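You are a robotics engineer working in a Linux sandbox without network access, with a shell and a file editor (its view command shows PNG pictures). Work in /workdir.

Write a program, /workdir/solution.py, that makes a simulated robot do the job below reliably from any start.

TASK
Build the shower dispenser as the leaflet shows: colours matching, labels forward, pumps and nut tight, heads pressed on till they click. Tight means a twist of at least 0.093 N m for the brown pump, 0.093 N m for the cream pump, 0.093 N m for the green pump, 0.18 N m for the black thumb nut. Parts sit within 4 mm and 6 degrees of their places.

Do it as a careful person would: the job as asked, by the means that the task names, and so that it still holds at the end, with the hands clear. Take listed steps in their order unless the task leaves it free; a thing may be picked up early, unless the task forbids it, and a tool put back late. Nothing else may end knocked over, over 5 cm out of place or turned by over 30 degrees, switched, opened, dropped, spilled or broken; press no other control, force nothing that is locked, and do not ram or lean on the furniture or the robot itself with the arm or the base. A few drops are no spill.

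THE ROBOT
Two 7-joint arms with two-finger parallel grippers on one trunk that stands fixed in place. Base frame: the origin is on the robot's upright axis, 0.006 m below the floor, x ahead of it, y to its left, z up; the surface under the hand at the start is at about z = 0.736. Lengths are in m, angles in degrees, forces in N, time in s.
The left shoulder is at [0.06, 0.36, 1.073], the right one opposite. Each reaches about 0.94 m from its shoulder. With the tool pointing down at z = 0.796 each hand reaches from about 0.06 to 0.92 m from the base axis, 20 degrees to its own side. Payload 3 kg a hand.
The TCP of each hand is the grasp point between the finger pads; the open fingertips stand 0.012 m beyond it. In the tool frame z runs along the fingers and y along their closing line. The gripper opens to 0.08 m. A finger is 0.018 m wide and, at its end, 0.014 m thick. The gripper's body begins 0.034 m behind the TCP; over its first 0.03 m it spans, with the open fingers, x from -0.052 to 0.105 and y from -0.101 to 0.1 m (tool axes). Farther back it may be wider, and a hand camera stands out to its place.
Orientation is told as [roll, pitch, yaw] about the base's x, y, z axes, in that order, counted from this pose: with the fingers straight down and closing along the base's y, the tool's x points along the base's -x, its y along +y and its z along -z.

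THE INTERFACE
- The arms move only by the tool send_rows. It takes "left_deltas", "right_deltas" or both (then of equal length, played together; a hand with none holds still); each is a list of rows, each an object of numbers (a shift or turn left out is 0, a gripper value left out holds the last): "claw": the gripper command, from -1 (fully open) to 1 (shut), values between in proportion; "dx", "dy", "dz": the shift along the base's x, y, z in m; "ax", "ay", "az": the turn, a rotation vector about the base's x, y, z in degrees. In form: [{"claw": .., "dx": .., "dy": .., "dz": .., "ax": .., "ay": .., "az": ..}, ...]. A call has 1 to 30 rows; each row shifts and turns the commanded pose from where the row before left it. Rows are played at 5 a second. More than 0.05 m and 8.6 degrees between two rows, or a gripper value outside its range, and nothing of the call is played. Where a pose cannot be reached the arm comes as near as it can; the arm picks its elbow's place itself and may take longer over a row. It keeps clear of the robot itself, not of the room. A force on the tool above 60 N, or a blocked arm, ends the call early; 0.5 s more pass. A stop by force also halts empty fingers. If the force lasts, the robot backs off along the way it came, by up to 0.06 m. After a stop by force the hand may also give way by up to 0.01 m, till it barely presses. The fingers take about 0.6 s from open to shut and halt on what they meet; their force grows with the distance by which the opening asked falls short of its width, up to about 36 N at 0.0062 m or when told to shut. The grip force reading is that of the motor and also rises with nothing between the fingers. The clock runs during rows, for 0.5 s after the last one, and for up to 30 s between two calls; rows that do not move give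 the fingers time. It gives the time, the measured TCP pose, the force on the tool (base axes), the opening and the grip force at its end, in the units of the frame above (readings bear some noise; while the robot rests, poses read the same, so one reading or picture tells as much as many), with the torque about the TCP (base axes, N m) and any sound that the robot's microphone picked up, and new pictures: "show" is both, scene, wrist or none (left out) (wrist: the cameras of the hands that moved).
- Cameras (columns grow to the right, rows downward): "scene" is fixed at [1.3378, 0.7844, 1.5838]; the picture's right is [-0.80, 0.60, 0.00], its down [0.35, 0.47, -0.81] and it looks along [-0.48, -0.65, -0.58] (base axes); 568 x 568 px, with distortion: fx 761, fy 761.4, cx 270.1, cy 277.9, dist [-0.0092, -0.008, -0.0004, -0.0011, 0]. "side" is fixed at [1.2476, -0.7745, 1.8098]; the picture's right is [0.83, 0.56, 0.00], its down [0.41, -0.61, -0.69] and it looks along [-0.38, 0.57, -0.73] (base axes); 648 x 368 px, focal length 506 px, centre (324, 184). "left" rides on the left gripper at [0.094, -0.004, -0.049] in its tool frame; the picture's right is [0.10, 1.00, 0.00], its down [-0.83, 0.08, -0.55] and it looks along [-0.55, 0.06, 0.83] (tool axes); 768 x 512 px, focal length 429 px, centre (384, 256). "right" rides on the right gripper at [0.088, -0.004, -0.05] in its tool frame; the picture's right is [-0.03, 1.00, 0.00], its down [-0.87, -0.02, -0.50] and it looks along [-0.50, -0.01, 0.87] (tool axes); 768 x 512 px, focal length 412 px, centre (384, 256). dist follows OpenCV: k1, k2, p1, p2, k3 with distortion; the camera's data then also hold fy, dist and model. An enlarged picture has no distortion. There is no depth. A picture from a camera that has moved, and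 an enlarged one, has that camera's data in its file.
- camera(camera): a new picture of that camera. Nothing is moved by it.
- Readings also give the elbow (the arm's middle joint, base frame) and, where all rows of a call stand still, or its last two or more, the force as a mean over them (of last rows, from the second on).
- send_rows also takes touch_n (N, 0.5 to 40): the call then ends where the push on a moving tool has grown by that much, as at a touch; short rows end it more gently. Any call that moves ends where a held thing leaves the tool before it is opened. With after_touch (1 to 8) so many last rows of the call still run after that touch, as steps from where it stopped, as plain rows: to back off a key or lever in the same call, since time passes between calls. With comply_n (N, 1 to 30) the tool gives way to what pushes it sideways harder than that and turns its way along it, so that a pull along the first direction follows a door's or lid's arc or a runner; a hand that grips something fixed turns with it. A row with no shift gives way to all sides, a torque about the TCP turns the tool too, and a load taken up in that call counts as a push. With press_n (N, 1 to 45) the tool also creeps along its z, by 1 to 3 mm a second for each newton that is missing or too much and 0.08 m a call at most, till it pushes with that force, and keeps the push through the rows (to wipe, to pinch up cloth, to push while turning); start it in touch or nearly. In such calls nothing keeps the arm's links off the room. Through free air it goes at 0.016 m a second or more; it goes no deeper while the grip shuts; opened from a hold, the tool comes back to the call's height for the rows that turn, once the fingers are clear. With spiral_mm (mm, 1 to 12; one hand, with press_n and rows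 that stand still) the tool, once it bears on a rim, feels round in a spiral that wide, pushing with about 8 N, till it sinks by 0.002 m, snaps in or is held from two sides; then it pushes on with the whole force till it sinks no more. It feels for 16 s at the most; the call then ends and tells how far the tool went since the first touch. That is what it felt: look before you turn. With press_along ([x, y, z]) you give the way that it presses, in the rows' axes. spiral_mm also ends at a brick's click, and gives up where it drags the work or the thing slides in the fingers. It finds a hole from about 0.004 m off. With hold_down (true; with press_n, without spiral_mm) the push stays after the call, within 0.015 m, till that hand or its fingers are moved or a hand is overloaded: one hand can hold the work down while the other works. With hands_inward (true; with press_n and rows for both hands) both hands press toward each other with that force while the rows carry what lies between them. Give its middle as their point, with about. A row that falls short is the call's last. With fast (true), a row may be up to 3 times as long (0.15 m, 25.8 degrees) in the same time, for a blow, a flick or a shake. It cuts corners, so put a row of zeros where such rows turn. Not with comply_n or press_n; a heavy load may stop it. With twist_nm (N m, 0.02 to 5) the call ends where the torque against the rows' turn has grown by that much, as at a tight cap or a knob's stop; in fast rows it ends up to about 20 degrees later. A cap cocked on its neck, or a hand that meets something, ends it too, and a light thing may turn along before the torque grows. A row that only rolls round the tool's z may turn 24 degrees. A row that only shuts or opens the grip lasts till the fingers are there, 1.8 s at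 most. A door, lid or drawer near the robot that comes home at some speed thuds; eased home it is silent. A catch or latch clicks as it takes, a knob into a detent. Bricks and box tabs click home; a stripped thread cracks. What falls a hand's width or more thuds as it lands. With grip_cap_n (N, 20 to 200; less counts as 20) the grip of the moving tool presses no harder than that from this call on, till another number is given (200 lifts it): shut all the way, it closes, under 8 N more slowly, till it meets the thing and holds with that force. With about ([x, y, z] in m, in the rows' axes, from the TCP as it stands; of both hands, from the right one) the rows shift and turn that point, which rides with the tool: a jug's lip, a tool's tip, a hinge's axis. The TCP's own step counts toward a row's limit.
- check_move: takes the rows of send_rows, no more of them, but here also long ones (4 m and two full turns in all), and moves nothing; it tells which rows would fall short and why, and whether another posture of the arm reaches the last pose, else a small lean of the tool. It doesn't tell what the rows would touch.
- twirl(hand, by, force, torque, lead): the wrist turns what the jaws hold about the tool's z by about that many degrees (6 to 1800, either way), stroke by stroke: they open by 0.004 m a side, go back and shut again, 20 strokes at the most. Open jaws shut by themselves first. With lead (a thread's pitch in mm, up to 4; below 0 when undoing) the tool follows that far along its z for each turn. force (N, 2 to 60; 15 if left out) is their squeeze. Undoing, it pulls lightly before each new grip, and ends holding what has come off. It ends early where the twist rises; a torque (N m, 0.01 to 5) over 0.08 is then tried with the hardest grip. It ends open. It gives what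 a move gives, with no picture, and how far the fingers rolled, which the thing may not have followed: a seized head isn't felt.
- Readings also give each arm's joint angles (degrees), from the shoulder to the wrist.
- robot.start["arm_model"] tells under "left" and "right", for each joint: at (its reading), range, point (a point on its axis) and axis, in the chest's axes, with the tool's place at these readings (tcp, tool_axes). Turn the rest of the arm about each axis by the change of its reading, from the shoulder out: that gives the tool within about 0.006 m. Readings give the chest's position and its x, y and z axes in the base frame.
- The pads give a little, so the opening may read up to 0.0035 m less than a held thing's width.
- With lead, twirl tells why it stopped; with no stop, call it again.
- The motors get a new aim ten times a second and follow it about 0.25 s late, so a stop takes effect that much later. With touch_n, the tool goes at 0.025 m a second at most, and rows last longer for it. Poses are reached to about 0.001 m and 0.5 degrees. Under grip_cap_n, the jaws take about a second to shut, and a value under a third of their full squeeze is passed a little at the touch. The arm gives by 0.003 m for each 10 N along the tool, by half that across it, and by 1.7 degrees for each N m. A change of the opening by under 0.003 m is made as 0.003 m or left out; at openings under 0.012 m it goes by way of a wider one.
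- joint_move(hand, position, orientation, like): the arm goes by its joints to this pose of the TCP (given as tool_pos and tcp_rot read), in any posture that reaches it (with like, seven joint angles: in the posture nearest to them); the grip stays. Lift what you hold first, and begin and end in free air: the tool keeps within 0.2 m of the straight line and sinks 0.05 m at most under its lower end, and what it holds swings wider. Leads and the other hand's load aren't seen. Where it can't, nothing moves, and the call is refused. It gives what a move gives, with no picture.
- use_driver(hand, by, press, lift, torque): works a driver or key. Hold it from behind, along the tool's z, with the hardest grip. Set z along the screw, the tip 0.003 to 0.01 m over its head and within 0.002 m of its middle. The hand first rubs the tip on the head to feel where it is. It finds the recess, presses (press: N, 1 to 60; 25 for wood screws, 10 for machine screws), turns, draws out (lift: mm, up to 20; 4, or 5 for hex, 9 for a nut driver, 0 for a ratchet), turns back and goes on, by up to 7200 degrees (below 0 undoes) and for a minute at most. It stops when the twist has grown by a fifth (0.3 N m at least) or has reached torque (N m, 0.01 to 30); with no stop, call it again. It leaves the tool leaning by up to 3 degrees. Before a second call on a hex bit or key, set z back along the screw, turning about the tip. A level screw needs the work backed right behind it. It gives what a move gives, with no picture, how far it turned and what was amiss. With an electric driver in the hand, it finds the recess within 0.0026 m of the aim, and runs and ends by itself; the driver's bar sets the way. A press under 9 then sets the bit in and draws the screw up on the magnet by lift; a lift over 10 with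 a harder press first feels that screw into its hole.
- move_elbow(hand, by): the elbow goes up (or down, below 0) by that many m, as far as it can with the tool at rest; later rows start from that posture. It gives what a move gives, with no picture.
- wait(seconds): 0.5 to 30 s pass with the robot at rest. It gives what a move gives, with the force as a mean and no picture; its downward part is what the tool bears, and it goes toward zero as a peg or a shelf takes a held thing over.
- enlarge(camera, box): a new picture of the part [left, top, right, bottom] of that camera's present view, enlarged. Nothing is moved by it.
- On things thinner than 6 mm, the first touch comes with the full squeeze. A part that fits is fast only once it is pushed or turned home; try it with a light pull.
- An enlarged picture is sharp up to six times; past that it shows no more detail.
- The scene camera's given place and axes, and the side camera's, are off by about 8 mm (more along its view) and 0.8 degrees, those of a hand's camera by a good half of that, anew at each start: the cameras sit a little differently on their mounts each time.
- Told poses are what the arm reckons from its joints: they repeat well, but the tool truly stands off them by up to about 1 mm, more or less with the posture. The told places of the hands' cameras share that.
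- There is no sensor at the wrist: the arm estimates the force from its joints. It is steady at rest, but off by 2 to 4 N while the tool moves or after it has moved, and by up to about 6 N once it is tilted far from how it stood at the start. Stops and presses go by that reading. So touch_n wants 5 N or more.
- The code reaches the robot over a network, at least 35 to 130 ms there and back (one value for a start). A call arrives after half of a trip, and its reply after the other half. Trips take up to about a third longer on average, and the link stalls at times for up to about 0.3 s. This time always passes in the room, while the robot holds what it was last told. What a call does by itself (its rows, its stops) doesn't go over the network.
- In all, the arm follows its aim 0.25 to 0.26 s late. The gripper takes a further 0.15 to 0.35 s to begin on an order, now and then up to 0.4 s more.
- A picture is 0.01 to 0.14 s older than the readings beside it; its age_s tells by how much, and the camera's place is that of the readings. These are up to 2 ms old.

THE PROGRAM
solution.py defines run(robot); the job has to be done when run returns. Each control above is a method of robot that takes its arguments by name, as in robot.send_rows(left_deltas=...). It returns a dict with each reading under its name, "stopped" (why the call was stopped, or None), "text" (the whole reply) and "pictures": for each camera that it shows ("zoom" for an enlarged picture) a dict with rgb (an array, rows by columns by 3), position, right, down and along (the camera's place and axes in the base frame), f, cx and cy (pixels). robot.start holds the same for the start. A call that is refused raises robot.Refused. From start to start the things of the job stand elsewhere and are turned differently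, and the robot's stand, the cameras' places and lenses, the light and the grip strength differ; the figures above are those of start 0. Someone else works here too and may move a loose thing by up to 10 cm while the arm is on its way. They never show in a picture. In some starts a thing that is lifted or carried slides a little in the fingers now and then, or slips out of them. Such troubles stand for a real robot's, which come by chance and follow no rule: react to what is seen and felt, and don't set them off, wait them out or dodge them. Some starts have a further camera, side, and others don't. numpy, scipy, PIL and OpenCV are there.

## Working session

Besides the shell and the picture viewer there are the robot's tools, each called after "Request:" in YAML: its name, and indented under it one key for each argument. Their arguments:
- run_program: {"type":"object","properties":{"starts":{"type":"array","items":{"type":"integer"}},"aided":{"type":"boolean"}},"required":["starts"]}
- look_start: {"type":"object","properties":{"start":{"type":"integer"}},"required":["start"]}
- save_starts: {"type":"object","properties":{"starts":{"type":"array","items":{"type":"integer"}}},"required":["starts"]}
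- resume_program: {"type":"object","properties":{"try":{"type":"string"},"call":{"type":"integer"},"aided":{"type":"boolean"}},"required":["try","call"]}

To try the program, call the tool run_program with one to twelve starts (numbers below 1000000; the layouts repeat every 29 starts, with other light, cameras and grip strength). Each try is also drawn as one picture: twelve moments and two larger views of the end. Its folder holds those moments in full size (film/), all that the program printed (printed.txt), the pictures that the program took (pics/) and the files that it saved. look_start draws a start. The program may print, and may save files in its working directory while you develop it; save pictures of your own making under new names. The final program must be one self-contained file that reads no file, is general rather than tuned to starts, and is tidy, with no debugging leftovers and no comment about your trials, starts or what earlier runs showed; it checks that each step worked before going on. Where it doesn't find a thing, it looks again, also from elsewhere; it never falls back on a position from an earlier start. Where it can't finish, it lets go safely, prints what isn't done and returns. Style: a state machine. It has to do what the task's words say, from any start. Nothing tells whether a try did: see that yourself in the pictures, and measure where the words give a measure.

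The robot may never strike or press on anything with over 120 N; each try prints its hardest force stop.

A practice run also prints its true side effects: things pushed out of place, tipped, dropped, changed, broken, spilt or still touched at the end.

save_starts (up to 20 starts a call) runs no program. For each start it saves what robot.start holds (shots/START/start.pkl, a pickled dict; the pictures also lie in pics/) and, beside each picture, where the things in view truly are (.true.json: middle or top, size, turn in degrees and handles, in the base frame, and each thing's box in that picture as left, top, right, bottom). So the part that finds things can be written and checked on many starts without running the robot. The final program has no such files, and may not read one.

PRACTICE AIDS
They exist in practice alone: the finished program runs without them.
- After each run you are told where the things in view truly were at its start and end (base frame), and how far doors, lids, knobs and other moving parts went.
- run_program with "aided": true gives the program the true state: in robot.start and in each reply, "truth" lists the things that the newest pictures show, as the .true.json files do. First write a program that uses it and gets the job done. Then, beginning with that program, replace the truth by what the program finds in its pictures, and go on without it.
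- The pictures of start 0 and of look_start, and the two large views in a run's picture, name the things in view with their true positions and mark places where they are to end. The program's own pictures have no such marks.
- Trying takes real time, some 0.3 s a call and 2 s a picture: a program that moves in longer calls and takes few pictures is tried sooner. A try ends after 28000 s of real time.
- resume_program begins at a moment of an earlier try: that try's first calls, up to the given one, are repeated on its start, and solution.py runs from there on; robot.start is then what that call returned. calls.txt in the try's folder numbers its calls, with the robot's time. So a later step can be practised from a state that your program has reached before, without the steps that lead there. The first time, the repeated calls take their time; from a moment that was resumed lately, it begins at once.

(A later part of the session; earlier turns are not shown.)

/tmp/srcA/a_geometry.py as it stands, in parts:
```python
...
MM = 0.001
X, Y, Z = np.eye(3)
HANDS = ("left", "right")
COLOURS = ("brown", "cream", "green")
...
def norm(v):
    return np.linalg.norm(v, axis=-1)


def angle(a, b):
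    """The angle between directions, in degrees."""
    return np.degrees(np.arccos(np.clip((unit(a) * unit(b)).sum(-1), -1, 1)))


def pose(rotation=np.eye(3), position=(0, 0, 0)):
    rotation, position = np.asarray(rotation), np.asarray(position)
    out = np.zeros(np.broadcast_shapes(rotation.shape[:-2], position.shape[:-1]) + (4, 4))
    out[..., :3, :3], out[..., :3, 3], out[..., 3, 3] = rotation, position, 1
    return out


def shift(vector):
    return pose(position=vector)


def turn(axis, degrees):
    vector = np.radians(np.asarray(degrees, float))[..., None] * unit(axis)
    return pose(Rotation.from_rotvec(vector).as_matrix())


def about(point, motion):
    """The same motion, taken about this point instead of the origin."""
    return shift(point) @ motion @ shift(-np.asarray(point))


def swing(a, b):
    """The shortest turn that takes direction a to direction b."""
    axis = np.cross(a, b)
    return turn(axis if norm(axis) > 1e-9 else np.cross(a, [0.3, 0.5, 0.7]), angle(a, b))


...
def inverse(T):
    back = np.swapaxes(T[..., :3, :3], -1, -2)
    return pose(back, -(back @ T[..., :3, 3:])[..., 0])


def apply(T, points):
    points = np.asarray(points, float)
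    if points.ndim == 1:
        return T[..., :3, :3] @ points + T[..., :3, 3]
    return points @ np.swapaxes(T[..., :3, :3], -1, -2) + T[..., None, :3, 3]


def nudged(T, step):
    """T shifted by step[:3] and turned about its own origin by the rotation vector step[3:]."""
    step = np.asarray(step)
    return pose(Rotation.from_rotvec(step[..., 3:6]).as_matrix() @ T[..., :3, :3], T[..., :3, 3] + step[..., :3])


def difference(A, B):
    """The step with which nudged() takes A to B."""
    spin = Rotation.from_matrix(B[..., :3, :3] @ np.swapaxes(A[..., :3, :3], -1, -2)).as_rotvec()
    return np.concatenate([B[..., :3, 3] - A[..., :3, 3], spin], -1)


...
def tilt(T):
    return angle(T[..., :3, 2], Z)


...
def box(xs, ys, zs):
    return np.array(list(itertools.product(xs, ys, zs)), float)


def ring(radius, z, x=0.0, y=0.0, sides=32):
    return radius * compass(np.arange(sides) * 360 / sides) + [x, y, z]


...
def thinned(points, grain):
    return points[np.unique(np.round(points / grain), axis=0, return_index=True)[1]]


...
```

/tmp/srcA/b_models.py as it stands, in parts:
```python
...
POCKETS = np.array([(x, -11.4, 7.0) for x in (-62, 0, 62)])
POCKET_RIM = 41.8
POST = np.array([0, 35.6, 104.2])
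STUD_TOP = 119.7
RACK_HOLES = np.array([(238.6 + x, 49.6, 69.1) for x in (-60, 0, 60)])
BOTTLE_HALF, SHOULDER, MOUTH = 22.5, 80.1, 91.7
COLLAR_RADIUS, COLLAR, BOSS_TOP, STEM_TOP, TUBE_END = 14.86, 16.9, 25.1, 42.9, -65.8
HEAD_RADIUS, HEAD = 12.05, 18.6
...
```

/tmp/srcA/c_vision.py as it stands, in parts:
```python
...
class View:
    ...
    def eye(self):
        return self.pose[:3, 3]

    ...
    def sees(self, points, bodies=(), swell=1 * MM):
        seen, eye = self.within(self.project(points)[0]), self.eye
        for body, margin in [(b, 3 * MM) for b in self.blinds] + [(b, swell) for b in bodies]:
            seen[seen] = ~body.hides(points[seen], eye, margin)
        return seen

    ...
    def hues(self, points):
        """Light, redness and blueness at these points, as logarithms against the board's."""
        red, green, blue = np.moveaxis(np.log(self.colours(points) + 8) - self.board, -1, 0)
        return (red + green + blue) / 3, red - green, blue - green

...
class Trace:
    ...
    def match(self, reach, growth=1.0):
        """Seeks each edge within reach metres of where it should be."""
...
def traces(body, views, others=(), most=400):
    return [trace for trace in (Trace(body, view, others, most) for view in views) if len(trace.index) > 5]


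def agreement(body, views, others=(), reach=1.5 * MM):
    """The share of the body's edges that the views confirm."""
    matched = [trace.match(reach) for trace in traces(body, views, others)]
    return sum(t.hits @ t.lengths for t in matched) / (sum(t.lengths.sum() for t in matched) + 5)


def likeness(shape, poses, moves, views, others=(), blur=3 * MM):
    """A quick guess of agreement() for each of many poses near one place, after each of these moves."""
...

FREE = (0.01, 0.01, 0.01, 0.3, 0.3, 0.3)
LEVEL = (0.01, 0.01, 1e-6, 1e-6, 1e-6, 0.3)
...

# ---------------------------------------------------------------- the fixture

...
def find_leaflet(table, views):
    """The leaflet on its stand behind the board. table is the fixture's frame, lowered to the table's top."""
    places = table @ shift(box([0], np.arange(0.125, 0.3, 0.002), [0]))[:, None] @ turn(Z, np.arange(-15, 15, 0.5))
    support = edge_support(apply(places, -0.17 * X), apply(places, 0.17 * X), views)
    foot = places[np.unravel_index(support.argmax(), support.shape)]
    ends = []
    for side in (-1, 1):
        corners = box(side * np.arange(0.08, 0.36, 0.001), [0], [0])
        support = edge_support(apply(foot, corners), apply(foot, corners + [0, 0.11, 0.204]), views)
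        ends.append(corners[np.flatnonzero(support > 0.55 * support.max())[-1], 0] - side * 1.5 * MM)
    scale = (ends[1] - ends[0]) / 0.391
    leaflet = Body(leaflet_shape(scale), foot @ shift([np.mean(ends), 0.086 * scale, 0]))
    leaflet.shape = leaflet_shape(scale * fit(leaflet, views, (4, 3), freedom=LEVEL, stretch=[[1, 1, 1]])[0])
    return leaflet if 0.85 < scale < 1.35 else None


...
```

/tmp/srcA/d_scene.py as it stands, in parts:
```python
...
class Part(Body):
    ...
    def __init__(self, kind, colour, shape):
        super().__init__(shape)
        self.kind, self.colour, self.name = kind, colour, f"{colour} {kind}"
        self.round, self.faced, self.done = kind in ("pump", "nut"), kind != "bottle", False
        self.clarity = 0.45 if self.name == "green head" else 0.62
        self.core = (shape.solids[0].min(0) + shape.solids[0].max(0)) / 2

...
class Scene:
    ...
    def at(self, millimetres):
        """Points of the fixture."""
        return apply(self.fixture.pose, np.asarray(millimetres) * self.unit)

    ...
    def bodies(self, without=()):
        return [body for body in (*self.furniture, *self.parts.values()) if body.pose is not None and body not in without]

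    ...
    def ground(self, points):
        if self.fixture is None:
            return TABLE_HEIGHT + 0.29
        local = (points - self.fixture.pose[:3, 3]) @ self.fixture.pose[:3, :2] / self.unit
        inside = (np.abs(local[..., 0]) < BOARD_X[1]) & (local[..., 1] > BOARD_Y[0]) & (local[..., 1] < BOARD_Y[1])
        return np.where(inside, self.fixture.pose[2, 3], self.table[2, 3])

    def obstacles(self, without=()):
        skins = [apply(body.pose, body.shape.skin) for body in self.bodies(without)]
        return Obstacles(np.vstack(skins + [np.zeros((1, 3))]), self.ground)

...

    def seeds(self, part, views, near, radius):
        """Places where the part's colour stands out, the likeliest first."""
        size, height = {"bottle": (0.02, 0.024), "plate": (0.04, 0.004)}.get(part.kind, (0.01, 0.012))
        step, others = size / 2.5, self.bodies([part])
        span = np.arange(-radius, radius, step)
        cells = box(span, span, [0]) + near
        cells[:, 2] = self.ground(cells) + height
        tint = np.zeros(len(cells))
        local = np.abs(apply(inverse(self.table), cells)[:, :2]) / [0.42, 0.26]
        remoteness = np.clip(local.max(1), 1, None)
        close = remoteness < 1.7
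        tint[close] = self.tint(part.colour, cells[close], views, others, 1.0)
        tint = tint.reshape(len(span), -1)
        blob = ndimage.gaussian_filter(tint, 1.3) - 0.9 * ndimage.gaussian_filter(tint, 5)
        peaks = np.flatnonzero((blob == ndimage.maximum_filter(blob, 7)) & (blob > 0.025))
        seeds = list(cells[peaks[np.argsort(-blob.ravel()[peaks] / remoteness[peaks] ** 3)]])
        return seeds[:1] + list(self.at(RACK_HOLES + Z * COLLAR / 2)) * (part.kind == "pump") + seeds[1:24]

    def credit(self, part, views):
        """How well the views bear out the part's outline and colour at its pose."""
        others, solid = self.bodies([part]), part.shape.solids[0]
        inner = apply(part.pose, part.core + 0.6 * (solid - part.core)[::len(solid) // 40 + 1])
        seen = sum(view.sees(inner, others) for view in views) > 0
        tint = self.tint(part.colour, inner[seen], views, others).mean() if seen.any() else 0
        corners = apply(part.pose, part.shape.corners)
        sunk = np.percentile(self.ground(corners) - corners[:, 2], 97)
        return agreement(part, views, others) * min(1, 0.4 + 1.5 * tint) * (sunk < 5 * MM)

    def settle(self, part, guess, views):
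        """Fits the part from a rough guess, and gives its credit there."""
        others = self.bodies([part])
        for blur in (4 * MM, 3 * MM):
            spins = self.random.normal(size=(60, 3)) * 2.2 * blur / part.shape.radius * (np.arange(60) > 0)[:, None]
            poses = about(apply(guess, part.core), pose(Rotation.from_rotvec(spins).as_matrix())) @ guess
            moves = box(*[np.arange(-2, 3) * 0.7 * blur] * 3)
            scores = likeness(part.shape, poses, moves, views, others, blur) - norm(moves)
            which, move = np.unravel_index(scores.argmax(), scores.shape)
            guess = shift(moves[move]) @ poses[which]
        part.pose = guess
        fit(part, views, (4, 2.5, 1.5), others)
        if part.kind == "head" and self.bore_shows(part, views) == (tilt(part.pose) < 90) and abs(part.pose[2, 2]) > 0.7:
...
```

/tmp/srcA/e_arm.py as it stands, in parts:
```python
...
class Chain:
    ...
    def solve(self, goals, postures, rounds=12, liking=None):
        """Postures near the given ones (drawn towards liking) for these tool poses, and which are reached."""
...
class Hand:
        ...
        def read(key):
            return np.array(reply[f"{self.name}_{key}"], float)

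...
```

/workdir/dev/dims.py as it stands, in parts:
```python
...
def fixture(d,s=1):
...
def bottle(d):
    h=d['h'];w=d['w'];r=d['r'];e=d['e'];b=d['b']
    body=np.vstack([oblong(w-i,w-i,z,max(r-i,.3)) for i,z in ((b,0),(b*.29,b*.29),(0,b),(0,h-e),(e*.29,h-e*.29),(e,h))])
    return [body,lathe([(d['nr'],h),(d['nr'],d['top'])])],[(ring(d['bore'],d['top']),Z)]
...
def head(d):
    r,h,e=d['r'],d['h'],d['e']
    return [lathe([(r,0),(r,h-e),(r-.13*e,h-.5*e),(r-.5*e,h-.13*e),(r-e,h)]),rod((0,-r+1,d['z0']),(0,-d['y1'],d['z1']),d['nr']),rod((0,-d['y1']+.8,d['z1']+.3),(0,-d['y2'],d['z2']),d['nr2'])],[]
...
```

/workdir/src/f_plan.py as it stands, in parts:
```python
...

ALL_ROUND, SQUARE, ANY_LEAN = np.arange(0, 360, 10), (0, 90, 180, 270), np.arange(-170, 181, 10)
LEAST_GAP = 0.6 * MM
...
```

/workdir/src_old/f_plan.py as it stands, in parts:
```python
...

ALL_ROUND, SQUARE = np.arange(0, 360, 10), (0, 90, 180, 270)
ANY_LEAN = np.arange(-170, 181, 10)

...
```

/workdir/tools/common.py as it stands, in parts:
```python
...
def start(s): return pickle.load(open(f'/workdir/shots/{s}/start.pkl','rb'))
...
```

```bash
cd /workdir/tools && python -c "
from common import *
print({(k,'dist' in p) for s in range(40) for k,p in start(s)['pictures'].items()})"; cd /workdir && python - <<'E'
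import re
p='/workdir/src/c_vision.py'; s=open(p).read()
a=s.index("FREE = ("); b=s.index("# ---------------------------------------------------------------- the fixture")
s=s[:a]+'''# How far a body may be off its supposed pose, along and about three axes.
FREE = (0.01, 0.01, 0.01, 0.3, 0.3, 0.3)
LEVEL = (0.01, 0.01, 1e-6, 1e-6, 1e-6, 0.3)
NUDGED = (0.003, 0.003, 1e-6, 1e-6, 1e-6, 0.05)
SHIFTED = (0.003, 0.003, 0.0003, 1e-6, 1e-6, 1e-6)
PINCHED = (0.002, 0.001, 0.002, 0.02, 0.1, 0.05)


def fit(body, views, reaches, others=(), freedom=FREE, axes=np.eye(3), stretch=False, riders=()):
    """Moves a body, with the riders on it, till its edges lie on those of the views.

    reaches: how far edges are sought (mm), round by round. With stretch the body may also seem larger or
    smaller than its shape; gives that factor.
    """
    first, growth, group = body.pose, 1.0, [body, *riders]
    both = np.kron(np.eye(2), axes)
    prior = np.eye(7) * (400 if stretch else 1e14)
    prior[:6, :6] = both @ np.diag(np.array(freedom) ** -2.0) @ both.T
    for reach in reaches:
        shown = [trace for member in group for trace in traces(member, views, others)]
        for _ in range(2):
            normal, pull, origin = prior.copy(), prior[:, :6] @ difference(body.pose, first), body.pose[:3, 3]
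            for trace in shown:
                trace.match(reach * MM, growth)
                rates = np.c_[trace.rates(origin), (trace.slopes * (trace.points - origin)).sum(1)]
                normal += rates.T @ (rates * trace.weights[:, None])
                pull += rates.T @ (trace.weights * trace.offsets)
            step = np.linalg.solve(normal, pull)
            motion, growth = nudged(body.pose, step) @ inverse(body.pose), growth + step[6]
            for member in group:
                member.pose = motion @ member.pose
    return growth


'''+s[b:]
s=s.replace("stretch=[[1, 1, 1]])[0])","stretch=True))")
open(p,'w').write(s)

p='/workdir/src/d_scene.py'; s=open(p).read()
a=s.index("    def seeds(self")
s=s[:a]+'''    def seeds(self, part, views, near, radius):
        """Places where the part may rest, since its colour stands out just above them; the likeliest first."""
        size, height = {"bottle": (0.02, 0.024), "plate": (0.04, 0.004)}.get(part.kind, (0.01, 0.012))
        step, others = size / 2.5, self.bodies([part])
        span = np.arange(-radius, radius, step)
        cells = box(span, span, [0]) + near
        cells[:, 2] = self.ground(cells)
        tint = np.zeros(len(cells))
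        local = np.abs(apply(inverse(self.table), cells)[:, :2]) / [0.42, 0.26]
        remoteness = np.clip(local.max(1), 1, None)
        close = remoteness < 1.7
        tint[close] = self.tint(part.colour, cells[close] + height * Z, views, others, 1.0)
        tint = tint.reshape(len(span), -1)
        blob = ndimage.gaussian_filter(tint, 1.3) - 0.9 * ndimage.gaussian_filter(tint, 5)
        peaks = np.flatnonzero((blob == ndimage.maximum_filter(blob, 7)) & (blob > 0.025))
        seeds = list(cells[peaks[np.argsort(-blob.ravel()[peaks] / remoteness[peaks] ** 3)]])
        perches = list(self.at(RACK_HOLES + Z * TUBE_END)) * (part.kind == "pump")
        if part.handled:
            tops = thinned(self.obstacles([part]).points, 0.006)
            tops = tops[(tops[:, 2] > self.ground(tops) + 0.01) & (norm((tops - near)[:, :2]) < radius)]
            tint = self.tint(part.colour, tops + height * Z, views, others, 1.0)
            perches += list(thinned(tops[np.argsort(-tint)[:min(30, (tint > 0.15).sum())]], 0.03)[:3])
        return seeds[:1] + perches + seeds[1:24]

    def lift(self, part):
        """How far the part is above the ground."""
        corners = apply(part.pose, part.shape.corners)
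        return np.percentile(corners[:, 2] - self.ground(corners), 3)

    def credit(self, part, views):
        """How well the views bear out the part's outline and colour at its pose."""
        others, solid = self.bodies([part]), part.shape.solids[0]
        inner = apply(part.pose, part.core + 0.6 * (solid - part.core)[::len(solid) // 40 + 1])
        seen = sum(view.sees(inner, others) for view in views) > 0
        tint = self.tint(part.colour, inner[seen], views, others).mean() if seen.any() else 0
        return agreement(part, views, others) * min(1, 0.4 + 1.5 * tint, 0.6 + seen.mean()) * (self.lift(part) > -5 * MM)

    def bore_shows(self, head, views):
        """Whether the upper end of a head is dark in its middle, as its underside is."""
        end = (HEAD + 0.5 if tilt(head.pose) < 90 else -0.5)
        points = apply(head.pose, np.vstack([ring(1, end, sides=8), ring(7, end, sides=8)]) * self.unit)
        lights = [view.hues(points)[0] for view in views if view.sees(points, self.bodies(), 0).all()]
        return sum(np.median(light[8:]) - light[:8].mean() - 0.2 for light in lights) > 0

    def seems_flipped(self, part, views):
        """Whether a head or the nut, whose outlines hardly tell it, lies the other way up than supposed."""
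        upward = part.pose[2, 2]
        if part.kind == "head" and abs(upward) > 0.7:
            return self.bore_shows(part, views) == (upward > 0)
        return part.kind == "nut" and abs(upward) > 0.95 and 2.8 * MM < -upward * self.lift(part) < 7 * MM

    def refine(self, part, guess, views):
        """Fits the part from a close guess. Gives its credit and its pose."""
        part.pose, others = guess, self.bodies([part])
        fit(part, views, (4, 2.5, 1.5), others)
        if self.seems_flipped(part, views):
            part.pose = part.pose @ about(part.core, turn(Y, 180))
            fit(part, views, (4, 2.5, 1.5), others)
        return self.credit(part, views), part.pose

    def settle(self, part, guess, views):
        """Like refine(), from a rough guess."""
        for blur in (4 * MM, 3 * MM):
            spins = self.random.normal(size=(60, 3)) * 2.2 * blur / part.shape.radius * (np.arange(60) > 0)[:, None]
            poses = about(apply(guess, part.core), pose(Rotation.from_rotvec(spins).as_matrix())) @ guess
            guess = likeliest(part.shape, poses, box(*[np.arange(-2, 3) * 0.7 * blur] * 3), views,
                              self.bodies([part]), blur)
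        return self.refine(part, guess, views)

    def guesses(self, part, seed, views):
        """The three best poses for a part that rests near the seed, each with its score."""
        lies, found = part.lies(), []
        blur, count = {"bottle": (4.5 * MM, 7), "plate": (5 * MM, 14)}.get(part.kind, (3 * MM, 4))
        moves = box(*[np.arange(-count, count + 1) * blur] * 2, [0])
        poses = shift(seed - np.outer(apply(lies, part.shape.corners)[..., 2].min(1), Z)) @ lies
        scores = likeness(part.shape, poses, moves, views, self.bodies([part]), blur)
        for _ in range(3):
            which, move = np.unravel_index(scores.argmax(), scores.shape)
            found.append((scores[which, move], shift(moves[move]) @ poses[which]))
            scores[norm(difference(poses, poses[which])[:, 3:]) < 0.7] = 0
        return found

    def find(self, part, views):
        """Seeks a part: round where it should be, or else all over the table. Tells whether it was found."""
        before, found = part.pose, [(0.7 * part.clarity, None)]
        seeds = self.seeds(part, views, *((self.fixture.middle, 0.65) if before is None else (part.centre, 0.15)))
        if before is not None:
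            credit, place = self.refine(part, before, views)
            found.append((credit + 0.04, place))
        for first in range(0, len(seeds), 4):
            guesses = [guess for seed in seeds[first:first + 4] for guess in self.guesses(part, seed, views)]
            guesses.sort(key=lambda guess: -guess[0])
            found += [self.settle(part, guess, views) for score, guess in guesses[:4]
                      if score > max(0.8 * guesses[0][0], 0.2)]
            if max(credit for credit, _ in found) > part.clarity:
                break
        part.pose = max(found, key=lambda item: item[0])[1]
        if part.kind == "bottle":
            self.keep_face(part, before)
        if part.pose is not None and part.kind != "pump" and abs(self.lift(part)) < 3 * MM \\
                and np.radians(tilt(part.pose)) * part.shape.radius < 3 * MM:
            part.pose = about(part.centre, swing(part.pose[:3, 2], Z)) @ part.pose
            part.pose = shift(-Z * self.lift(part)) @ part.pose
        return part.pose is not None

    def track(self, views):
        """Follows the board and the holder, which slide when they are pushed."""
        built = [part for part in self.parts.values() if part.done]
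        for body, riders in ((self.fixture, []), (self.holder, built)):
            others = [other for other in self.bodies() if other is not body]
            places = [(agreement(body, views, others), body.pose)]
            for reaches in ((4, 2.5, 1.5), (25, 15, 8, 4, 2)):
                fit(body, views, reaches, others, NUDGED if reaches[0] < 10 else LEVEL, riders=riders)
                places.append((agreement(body, views, others) - 0.15 * (reaches[0] > 10), body.pose))
                if places[-1][0] > 0.55:
                    break
            motion = max(places, key=lambda item: item[0] if item[0] > 0.4 else 0)[1] @ inverse(body.pose)
            for member in (body, *riders):
                member.pose = motion @ member.pose

    # -- print and colours

    def read_order(self, views):
        """Which colour goes into which pocket, by the tags on the holder's front."""
        tags = [apply(self.holder.pose, box(x + np.linspace(-20, 20, 9), [TAG_Y], (16, 31)) * self.unit)
                for x in POCKETS[:, 0]]
        tints = {colour: [self.tint(colour, tag, views, self.bodies()).mean() for tag in tags] for colour in COLOURS}
        self.order = max(itertools.permutations(COLOURS),
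                         key=lambda order: sum(tints[colour][k] for k, colour in enumerate(order)))

    @staticmethod
    def keep_face(bottle, before):
        """A bottle's label is still known to be on the same face only if the bottle is much where it was."""
        bottle.faced &= before is not None and bottle.pose is not None
        if bottle.faced:
            ways = bottle.pose @ turn(Z, SQUARE)
            apart = norm(difference(ways, before) / ([0.015] * 3 + [0.4] * 3))
            bottle.pose, bottle.faced = ways[apart.argmin()], bool(apart.min() < 1)

    def read_label(self, bottle, views):
        """Turns a bottle's frame to where its label is. Gives the normals of the faces that are still in doubt."""
        faces, strengths = bottle.pose @ turn(Z, SQUARE), np.full(4, np.nan)
        heights = np.add.outer(LABEL_ROWS, np.add.outer((-1.5, 0, 1.5), (-0.7, 0, 0.7)))
        patch = box(np.arange(-13, 13, 0.5), [-BOTTLE_HALF], heights.ravel()) * self.unit
        for (k, face), view in itertools.product(enumerate(faces), views):
            points = apply(face, patch)
            if angle(view.eye - points.mean(0), -face[:3, 1]) < 68 and view.sees(points[::37], self.bodies([bottle])).all():
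                light = view.hues(points)[0].reshape(-1, *heights.shape).mean((0, 3))
                below, name, above = light * (-4 if bottle.colour == "cream" else 1)
                strengths[k] = np.fmax(strengths[k], (name - np.maximum(below, above)).max())
        unseen = np.isnan(strengths)
        if (strengths > 0.1).any() or unseen.sum() == 1:
            bottle.pose, bottle.faced = faces[np.where(unseen, 0.1, strengths).argmax()], True
        elif not unseen[0]:
            bottle.faced = False
        return -faces[unseen & (not bottle.faced), :3, 1]
'''
s=s.replace('''        self.round, self.faced, self.done = kind in ("pump", "nut"), kind != "bottle", False
''','''        self.round, self.faced = kind in ("pump", "nut"), kind != "bottle"
        self.handled = self.fastened = self.done = False
''')
open(p,'w').write(s)

p='/workdir/src/c_vision.py'; s=open(p).read()
s=s.replace('''# How far a body may be off''','''def likeliest(shape, poses, moves, *sight):
    scores = likeness(shape, poses, moves, *sight) - norm(moves)
    which, move = np.unravel_index(scores.argmax(), scores.shape)
    return shift(moves[move]) @ poses[which]


# How far a body may be off''')
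open(p,'w').write(s)
p='/workdir/src/b_models.py'; s=open(p).read()
s=s.replace('POCKET_RIM = 41.8\n','POCKET_RIM, TAG_Y = 41.8, -39.5\n')
s=s.replace('COLLAR_RADIUS, COLLAR,','LABEL_ROWS = (51.3, 57.4, 62.0)  # the name, and the blank rows under and over it\nCOLLAR_RADIUS, COLLAR,',1)
open(p,'w').write(s)
p='/workdir/src/f_plan.py'; s=open(p).read()
s=s.replace("ALL_ROUND, SQUARE, ANY_LEAN = np.arange(0, 360, 10), (0, 90, 180, 270), np.arange(-170, 181, 10)","ANY_LEAN = np.arange(-170, 181, 10)")
open(p,'w').write(s)
p='/workdir/src/a_geometry.py'; s=open(p).read()
s=s.replace('HANDS = (','ALL_ROUND, SQUARE = np.arange(0, 360, 10), (0, 90, 180, 270)\nHANDS = (')
open(p,'w').write(s)
E
cat /tmp/o1 /tmp/o2
```

```text
{('right', False), ('side', False), ('scene', True), ('left', False)}
3 67s !bpu:RDRAG90/2.7 !ghe:RDRAG19/1.5 !ghe:Rr20/1.6 cpu:R100/3.9 bpu:Rr90/2.7 bpu:R90/3.3 gpu:Rk50/4.3
4 89s !che:Lr20/2.4 !spl:RDRAG19/1.5(13s) bbo:Rr100/4.0 bbo:Lr70/3.9 gpu:L70/4.0 bpu:Lr80/1.6 cpu:Lk70/4.6 ghe:Lr140/1.4 ghe:Lr120/2.3 ghe:Lr80/4.6
5 65s !bpu:Lk70/2.1 !cpu:Lr90/2.2 !che:FAIL(12,0) cbo:Lr90/3.9 ghe:Rr0/0.9 bhe:Rr20/1.2
6 63s !che:Rr0/1.8 !bnu:FAIL(12,0) gpu:R40/4.4 cpu:Rr100/1.7 bpu:Rr90/3.5 bhe:Lr5/7.3
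19 58s !cpu:Rk90/5.8 cbo:Lr110/1.5 cbo:Lr80/2.9 bpu:Rr90/4.1 ghe:Rr10/1.1
21 71s !bnu:Rr35/4.0 cpu:Lk90/5.4 gpu:Rr90/4.0 gpu:R50/3.1 bpu:Rr90/4.5 bhe:Lr10/4.5 che:Rr30/2.3
22 57s !bhe:Rr0/1.5 bbo:Rr80/3.4 bpu:L80/4.6 cpu:Lk90/2.9 gpu:Lk60/2.4 bnu:Lr35/7.6 che:Lr20/4.4
26 54s !bnu:Rr35/2.8 bpu:R90/3.5 gpu:Rr100/2.7 cpu:Rk80/3.4 ghe:Rr5/2.6 bhe:Rr0/3.0
```

```bash
cd /workdir; ls; wc -l src/*.py; cat src/a_geometry.py src/b_models.py
```

```text
cache
dev
pics
runs
shots
solution.py
src
src_old
start0
tools
v
   260 src/a_geometry.py
   124 src/b_models.py
   409 src/c_vision.py
   287 src/d_scene.py
   361 src/e_arm.py
   374 src/f_plan.py
   101 src/g_job.py
  1916 total
import copy
import itertools
from dataclasses import dataclass, replace
from functools import cache, cached_property

import cv2
import numpy as np
from scipy import ndimage, special
from scipy.spatial import ConvexHull, cKDTree
from scipy.spatial.transform import Rotation

MM = 0.001
X, Y, Z = np.eye(3)
ALL_ROUND, SQUARE = np.arange(0, 360, 10), (0, 90, 180, 270)
HANDS = ("left", "right")
COLOURS = ("brown", "cream", "green")
STEPS = ("bottle", "pump", "plate", "nut", "head")


# ---------------------------------------------------------------- poses

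def unit(v):
    v = np.asarray(v, float)
    return v / np.maximum(np.linalg.norm(v, axis=-1, keepdims=True), 1e-12)


def norm(v):
    return np.linalg.norm(v, axis=-1)


def angle(a, b):
    """The angle between directions, in degrees."""
    return np.degrees(np.arccos(np.clip((unit(a) * unit(b)).sum(-1), -1, 1)))


def pose(rotation=np.eye(3), position=(0, 0, 0)):
    rotation, position = np.asarray(rotation), np.asarray(position)
    out = np.zeros(np.broadcast_shapes(rotation.shape[:-2], position.shape[:-1]) + (4, 4))
    out[..., :3, :3], out[..., :3, 3], out[..., 3, 3] = rotation, position, 1
    return out


def shift(vector):
    return pose(position=vector)


def turn(axis, degrees):
    vector = np.radians(np.asarray(degrees, float))[..., None] * unit(axis)
    return pose(Rotation.from_rotvec(vector).as_matrix())


def about(point, motion):
    """The same motion, taken about this point instead of the origin."""
    return shift(point) @ motion @ shift(-np.asarray(point))


def swing(a, b):
    """The shortest turn that takes direction a to direction b."""
    axis = np.cross(a, b)
    return turn(axis if norm(axis) > 1e-9 else np.cross(a, [0.3, 0.5, 0.7]), angle(a, b))


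def frame(z, y, position=(0, 0, 0)):
    """A pose with this z axis and its y axis as near to y as can be."""
    z, x = np.broadcast_arrays(unit(z), unit(np.cross(y, z)))
    return pose(np.stack([x, np.cross(z, x), z], -1), position)


def inverse(T):
    back = np.swapaxes(T[..., :3, :3], -1, -2)
    return pose(back, -(back @ T[..., :3, 3:])[..., 0])


def apply(T, points):
    points = np.asarray(points, float)
    if points.ndim == 1:
        return T[..., :3, :3] @ points + T[..., :3, 3]
    return points @ np.swapaxes(T[..., :3, :3], -1, -2) + T[..., None, :3, 3]


def nudged(T, step):
    """T shifted by step[:3] and turned about its own origin by the rotation vector step[3:]."""
    step = np.asarray(step)
    return pose(Rotation.from_rotvec(step[..., 3:6]).as_matrix() @ T[..., :3, :3], T[..., :3, 3] + step[..., :3])


def difference(A, B):
    """The step with which nudged() takes A to B."""
    spin = Rotation.from_matrix(B[..., :3, :3] @ np.swapaxes(A[..., :3, :3], -1, -2)).as_rotvec()
    return np.concatenate([B[..., :3, 3] - A[..., :3, 3], spin], -1)


def line(A, B, metres, degrees):
    """Poses on the straight way from A (left out) to B, at most so far apart."""
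    step = difference(A, B)
    count = int(max(norm(step[:3]) / metres, np.degrees(norm(step[3:])) / degrees)) + 1
    return nudged(A, np.linspace(0, 1, count + 1)[1:, None] * step)


def along(ways, step=0.012):
    """Offsets along ways that lead from zero through their corners."""
    corners = np.concatenate([np.zeros_like(ways[..., :1, :]), ways], -2)
    legs = [np.linspace(a, b, int(norm(b - a).max(initial=0) / step) + 2)[1:]
            for a, b in itertools.pairwise(np.moveaxis(corners, -2, 0))]
    return np.concatenate([corners[None, ..., 0, :]] + legs)


def tilt(T):
    return angle(T[..., :3, 2], Z)


def heading(direction):
    return np.degrees(np.arctan2(direction[..., 1], direction[..., 0]))


def compass(degrees):
    a = np.radians(degrees)
    return np.stack([np.cos(a), np.sin(a), np.zeros_like(a)], -1)


def wrap(degrees, period=360):
    return (degrees + period / 2) % period - period / 2


# ---------------------------------------------------------------- shapes

def box(xs, ys, zs):
    return np.array(list(itertools.product(xs, ys, zs)), float)


def ring(radius, z, x=0.0, y=0.0, sides=32):
    return radius * compass(np.arange(sides) * 360 / sides) + [x, y, z]


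def lathe(profile, x=0.0, y=0.0, sides=32):
    return np.vstack([ring(radius, z, x, y, sides) for radius, z in profile])


def oblong(half_x, half_y, z, radius=0.0, x=0.0, y=0.0):
    """The outline of a level rectangle with rounded corners."""
    arcs = []
    for k, (sx, sy) in enumerate([(1, 1), (-1, 1), (-1, -1), (1, -1)]):
        arc = radius * compass(90 * k + np.linspace(0, 90, 5 if radius else 1))
        arcs.append(arc + [x + sx * (half_x - radius), y + sy * (half_y - radius), z])
    return np.vstack(arcs)


def thinned(points, grain):
    return points[np.unique(np.round(points / grain), axis=0, return_index=True)[1]]


class Shape:
    """Convex solids, given by their corners, and outlines drawn on their faces (holes, print).

    Sizes come in millimetres and are multiplied by scale. The shape keeps samples of its edges,
    to be compared with pictures, and of its skin, to keep the robot clear of it.
    """

    def __init__(self, solids, marks=(), scale=1.0, spacing=2.0, grain=2.5):
        self.solids, self.planes, self.grain = [], [], grain * MM
        self._triangles = []
        edges = []
        for corners in solids:
            edges += self._add_solid(np.asarray(corners) * MM * scale)
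        for outline, normal in marks:
            outline = np.asarray(outline) * MM * scale
            edges += [(a, b, normal, normal, True) for a, b in zip(outline, np.roll(outline, 1, 0))]
        self._sample_edges(edges, spacing * MM * scale)
        self.corners = np.vstack(self.solids or self.points)
        self.middle = (self.corners.min(0) + self.corners.max(0)) / 2
        self.radius = norm(self.corners - self.middle).max()

    def _add_solid(self, corners):
        hull = ConvexHull(corners)
        self.solids.append(corners[hull.vertices])
        self.planes.append(np.unique(hull.equations.round(6), axis=0))
        self._triangles += list(corners[hull.simplices])
        normals, edges = hull.equations[:, :3], {}
        for face, (triangle, neighbours) in enumerate(zip(hull.simplices, hull.neighbors)):
            for k, other in enumerate(neighbours):
                bend = normals[face] @ normals[other]
                if face < other and bend < 0.99999:
                    a, b = sorted((triangle[k - 1], triangle[k - 2]))
                    edges[a, b] = (corners[a], corners[b], normals[face], normals[other], bend < 0.5)
        return [edges[key] for key in sorted(edges)]

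    def _sample_edges(self, edges, spacing):
        a, b, one, two, sharp = (np.array(column) for column in zip(*edges))
        counts = np.maximum(np.round(norm(b - a) / spacing), 1).astype(int)
        edge = np.repeat(np.arange(len(a)), counts)
        along = np.concatenate([(np.arange(n) + 0.5) / n for n in counts])
        points = a[edge] + along[:, None] * (b - a)[edge]
        bare = np.ones(len(points), bool)
        for out, back in ((one[edge], two[edge]), (two[edge], one[edge])):
            probe = points + 0.2 * MM * out - 0.05 * MM * back
            for planes in self.planes:
                bare &= (probe @ planes[:, :3].T + planes[:, 3]).max(1) > 0
        edge = edge[bare]
        self.points, self.tangents, self.sharp = points[bare], unit(b - a)[edge], sharp[edge]
        self.one, self.two = one[edge], two[edge]
        self.lengths = (norm(b - a) / counts / spacing)[edge]

    @cached_property
    def skin(self):
        points = []
        for triangle in self._triangles:
            sides = norm(np.roll(triangle, 1, 0) - np.roll(triangle, 2, 0))
            tip, a, b = np.roll(triangle, -sides.argmin(), 0)
            base = np.linspace(a, b, int(1.5 * sides.min() / self.grain) + 2)
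            points.append(np.linspace(base, tip, int(1.5 * sides.max() / self.grain) + 2).reshape(-1, 3))
        points = np.vstack([self.corners, self.points[self.sharp]] + points)
        return thinned(points, self.grain)

    def outline(self, eyes):
        """Which edge samples show from each eye, leaving aside what hides them."""
        one, two = (eyes @ normals.T > (normals * self.points).sum(1) for normals in (self.one, self.two))
        return (one != two) | (self.sharp & one)

    def hides(self, points, eye, swell=0.0):
        """Which points this shape, grown by swell, hides from eye."""
        sight = eye - points
        reach = norm(sight)
        sight = sight / reach[:, None]
        hidden = np.zeros(len(points), bool)
        for corners, planes in zip(self.solids, self.planes):
            middle = corners.mean(0)
            near = ~hidden & (norm(np.cross(middle - points, sight)) < norm(corners - middle).max() + 2 * swell)
            if near.any():
                height = points[near] @ planes[:, :3].T + planes[:, 3] - swell + 0.05 * MM
                rate = sight[near] @ planes[:, :3].T + 1e-12
                crossing = -height / rate
                enter = np.where(rate < 0, crossing, 0).max(1).clip(0)
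                leave = np.where(rate > 0, crossing, np.inf).min(1)
                hidden[near] = enter < np.minimum(leave, reach[near])
        return hidden


class Body:
    """A shape at a place."""

    def __init__(self, shape, place=None):
        self.shape, self.pose = shape, place

    @property
    def middle(self):
        return apply(self.pose, self.shape.middle)

    def hides(self, points, eye, swell=0.0):
        if norm(np.cross(self.middle - eye, unit(points - eye))).min(initial=9) > self.shape.radius + swell:
            return np.zeros(len(points), bool)
        back = inverse(self.pose)
        return self.shape.hides(apply(back, points), apply(back, eye), swell)

    def clearances(self, points, most):
        """How far each point is outside the body, counted up to most; below zero inside it."""
        local, gaps = apply(inverse(self.pose), points), np.full(points.shape[:-1], most)
        for corners, planes in zip(self.shape.solids, self.shape.planes):
            near = ((local > corners.min(0) - most) & (local < corners.max(0) + most)).all(-1)
            gaps[near] = np.minimum(gaps[near], (local[near] @ planes[:, :3].T + planes[:, 3]).max(1))
        return gaps
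from a_geometry import *
# ---------------------------------------------------------------- the kit

# Proportions of the kit in millimetres. Its true size, like every place, is measured anew at each start.
# The fixture (board, holder and rack) has its origin on the board under the holder's middle,
# x along the row of pockets towards the rack, and y to the back.
BOARD_X, BOARD_Y, BOARD_DEPTH = (-347.5, 347.5), (-170.8, 110.5), 8.8
POCKETS = np.array([(x, -11.4, 7.0) for x in (-62, 0, 62)])
POCKET_RIM, TAG_Y = 41.8, -39.5
POST = np.array([0, 35.6, 104.2])
STUD_TOP = 119.7
RACK_HOLES = np.array([(238.6 + x, 49.6, 69.1) for x in (-60, 0, 60)])
BOTTLE_HALF, SHOULDER, MOUTH = 22.5, 80.1, 91.7
LABEL_ROWS = (51.3, 57.4, 62.0)  # the name, and the blank rows under and over it
COLLAR_RADIUS, COLLAR, BOSS_TOP, STEM_TOP, TUBE_END = 14.86, 16.9, 25.1, 42.9, -65.8
HEAD_RADIUS, HEAD = 12.05, 18.6
NUT_RADIUS, NUT = 11.6, 15.0
PLATE_HALF, PLATE_BACK, PLATE, LIP_Y, LIP = 89.3, 60.0, 2.0, -22.2, 15.3
SEAT_HEIGHTS = {"bottle": 0.0, "pump": 80.8, "head": 111.7}
# How far above its seat a part rests before it is screwed or pressed home.
PERCH = {"bottle": 0.0, "pump": 7.6, "plate": 0.0, "nut": 7.0, "head": 2.0}


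def rod(a, b, radius):
    a, b = np.array(a, float), np.array(b, float)
    return apply(frame(b - a, X, a), lathe([(radius, 0), (radius, norm(b - a))], sides=12))


def board_shape(scale):
    return Shape([box(BOARD_X, BOARD_Y, (-BOARD_DEPTH, 0))], scale=scale, spacing=8)


def bench_pieces():
    """The solids and marks of the board with its rack."""
    rack_x, rack_y, rack_z = RACK_HOLES[1]
    across = (rack_y - 21.5, rack_y + 21.5)
    solids = [box(BOARD_X, BOARD_Y, (-BOARD_DEPTH, 0)),
              box((rack_x - 88, rack_x + 88), across, (rack_z - 7, rack_z)),
              box((rack_x - 88, rack_x - 81), across, (0, rack_z - 7)),
              box((rack_x + 81, rack_x + 88), across, (0, rack_z - 7))]
    return solids, [(ring(7.55, z, x, y, 16), Z) for x, y, z in RACK_HOLES]


def holder_pieces():
    row = POCKETS[1, 1]
    solids = [np.vstack([oblong(103, 51.2, z, 10.6) for z in (0, 6)]),
              box((-91.9, 91.9), (row - 26.6, row + 26.6), (6, POCKET_RIM)),
              lathe([(6.45, 6), (6.45, POST[2])], *POST[:2], sides=24),
              lathe([(2.6, POST[2]), (2.6, STUD_TOP - 0.8), (1.8, STUD_TOP)], *POST[:2], sides=12)]
    return solids, [(oblong(23.45, 23.45, POCKET_RIM, 0, x, y), Z) for x, y, _ in POCKETS]


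def fixture_shape(scale):
    return Shape(*(a + b for a, b in zip(bench_pieces(), holder_pieces())), scale, spacing=4)


def stud_shape(scale):
    return Shape(holder_pieces()[0][-1:], [(ring(1.8, STUD_TOP, *POST[:2], 12), Z)], scale, spacing=0.7)


def bottle_shape(scale):
    profile = [(2.3, 0), (0.7, 0.7), (0, 2.3), (0, SHOULDER - 3.6), (1.05, SHOULDER - 1.05), (3.6, SHOULDER)]
    body = np.vstack([oblong(BOTTLE_HALF - inset, BOTTLE_HALF - inset, z, 6.8 - inset) for inset, z in profile])
    return Shape([body, lathe([(10.8, SHOULDER), (10.8, MOUTH)])], [(ring(8.27, MOUTH), Z)], scale, grain=3)


def pump_shape(scale):
    return Shape([lathe([(COLLAR_RADIUS, 0), (COLLAR_RADIUS, COLLAR - 1.2), (COLLAR_RADIUS - 1.2, COLLAR)]),
                  lathe([(6.55, COLLAR), (6.55, BOSS_TOP - 0.6), (5.95, BOSS_TOP)], sides=20),
                  lathe([(3.15, BOSS_TOP), (3.15, STEM_TOP - 0.5), (2.65, STEM_TOP)], sides=12),
                  lathe([(5.65, 0), (5.65, -14.7), (2.2, -24.2)], sides=20),
                  lathe([(1.9, -24.2), (1.9, TUBE_END)], sides=12)], scale=scale)


def head_shape(scale):
    cap = lathe([(HEAD_RADIUS - inset, HEAD - drop) for inset, drop in
                 [(0, HEAD), (0, 2.65), (0.35, 1.3), (1.3, 0.35), (2.65, 0)]])
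    nozzle = [rod((0, -11, 14), (0, -33.1, 13.85), 3.15), rod((0, -32.3, 14.15), (0, -36.6, 10.2), 3.15)]
    return Shape([cap] + nozzle, [(ring(3.3, 0, sides=12), -Z)], scale)


def nut_shape(scale):
    bore = [(ring(2.8, NUT, sides=12), Z), (ring(2.8, 0, sides=12), -Z)]
    return Shape([lathe([(NUT_RADIUS, 4.3), (NUT_RADIUS, NUT)]), lathe([(7.5, 0), (7.5, 4.3)])], bore, scale)


def plate_shape(scale):
    length = (-PLATE_HALF, PLATE_HALF)
    marks = []
    for z, normal in ((PLATE, Z), (0, -Z)):
        marks += [(ring(8.55, z, x, sides=20), normal) for x in POCKETS[:, 0]]
        marks.append((ring(3.63, z, 0, POST[1] - POCKETS[1, 1], 12), normal))
    return Shape([box(length, (LIP_Y + 1, PLATE_BACK), (0, PLATE)), box(length, (LIP_Y - 1, LIP_Y + 1), (0, LIP))],
                 marks, scale, spacing=3, grain=3)


def leaflet_shape(scale):
    profile = ((-87, 2), (-84, 0), (47, 250), (50, 248.5), (92, 0))
    return Shape([[(x, y, z) for x in (-195.5, 195.5) for y, z in profile]], scale=scale, spacing=8, grain=5)


def basket_shape(half_x, half_y, height):
    return Shape([np.vstack([oblong(half_x, half_y, z, 15) for z in (0, height)])], spacing=8, grain=5)


PART_SHAPES = {"plate": plate_shape, "bottle": bottle_shape, "pump": pump_shape, "nut": nut_shape,
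               "head": head_shape}


def gripper_shape(width):
    """The fingers, for what they hide in their own camera's pictures."""
    solids = []
    for side in (-1, 1):
        pad = box((-9, 9), (0, 14.5), (-6, 12))
        link = np.vstack([box((-9, 9), (7, 14.5), [-6]), box((-10.5, 10.5), (10, 24.5), (-23, -34))])
        solids += [(corners + [0, width / MM / 2, 0]) * [1, side, 1] for corners in (pad, link)]
    return Shape(solids)


def fingertip_shape(width):
    """The lines on the fingertips by which a hand's camera is calibrated."""
    lines = [((9.65, -4), (9.65, 7)), ((14.6, -4), (14.6, 7)), ((3, 9.9), (13, 9.9))]
    return Shape([], [([(8.75, side * (width / MM / 2 + y), z) for y, z in ends], X)
                      for ends in lines for side in (-1, 1)], spacing=1)
```

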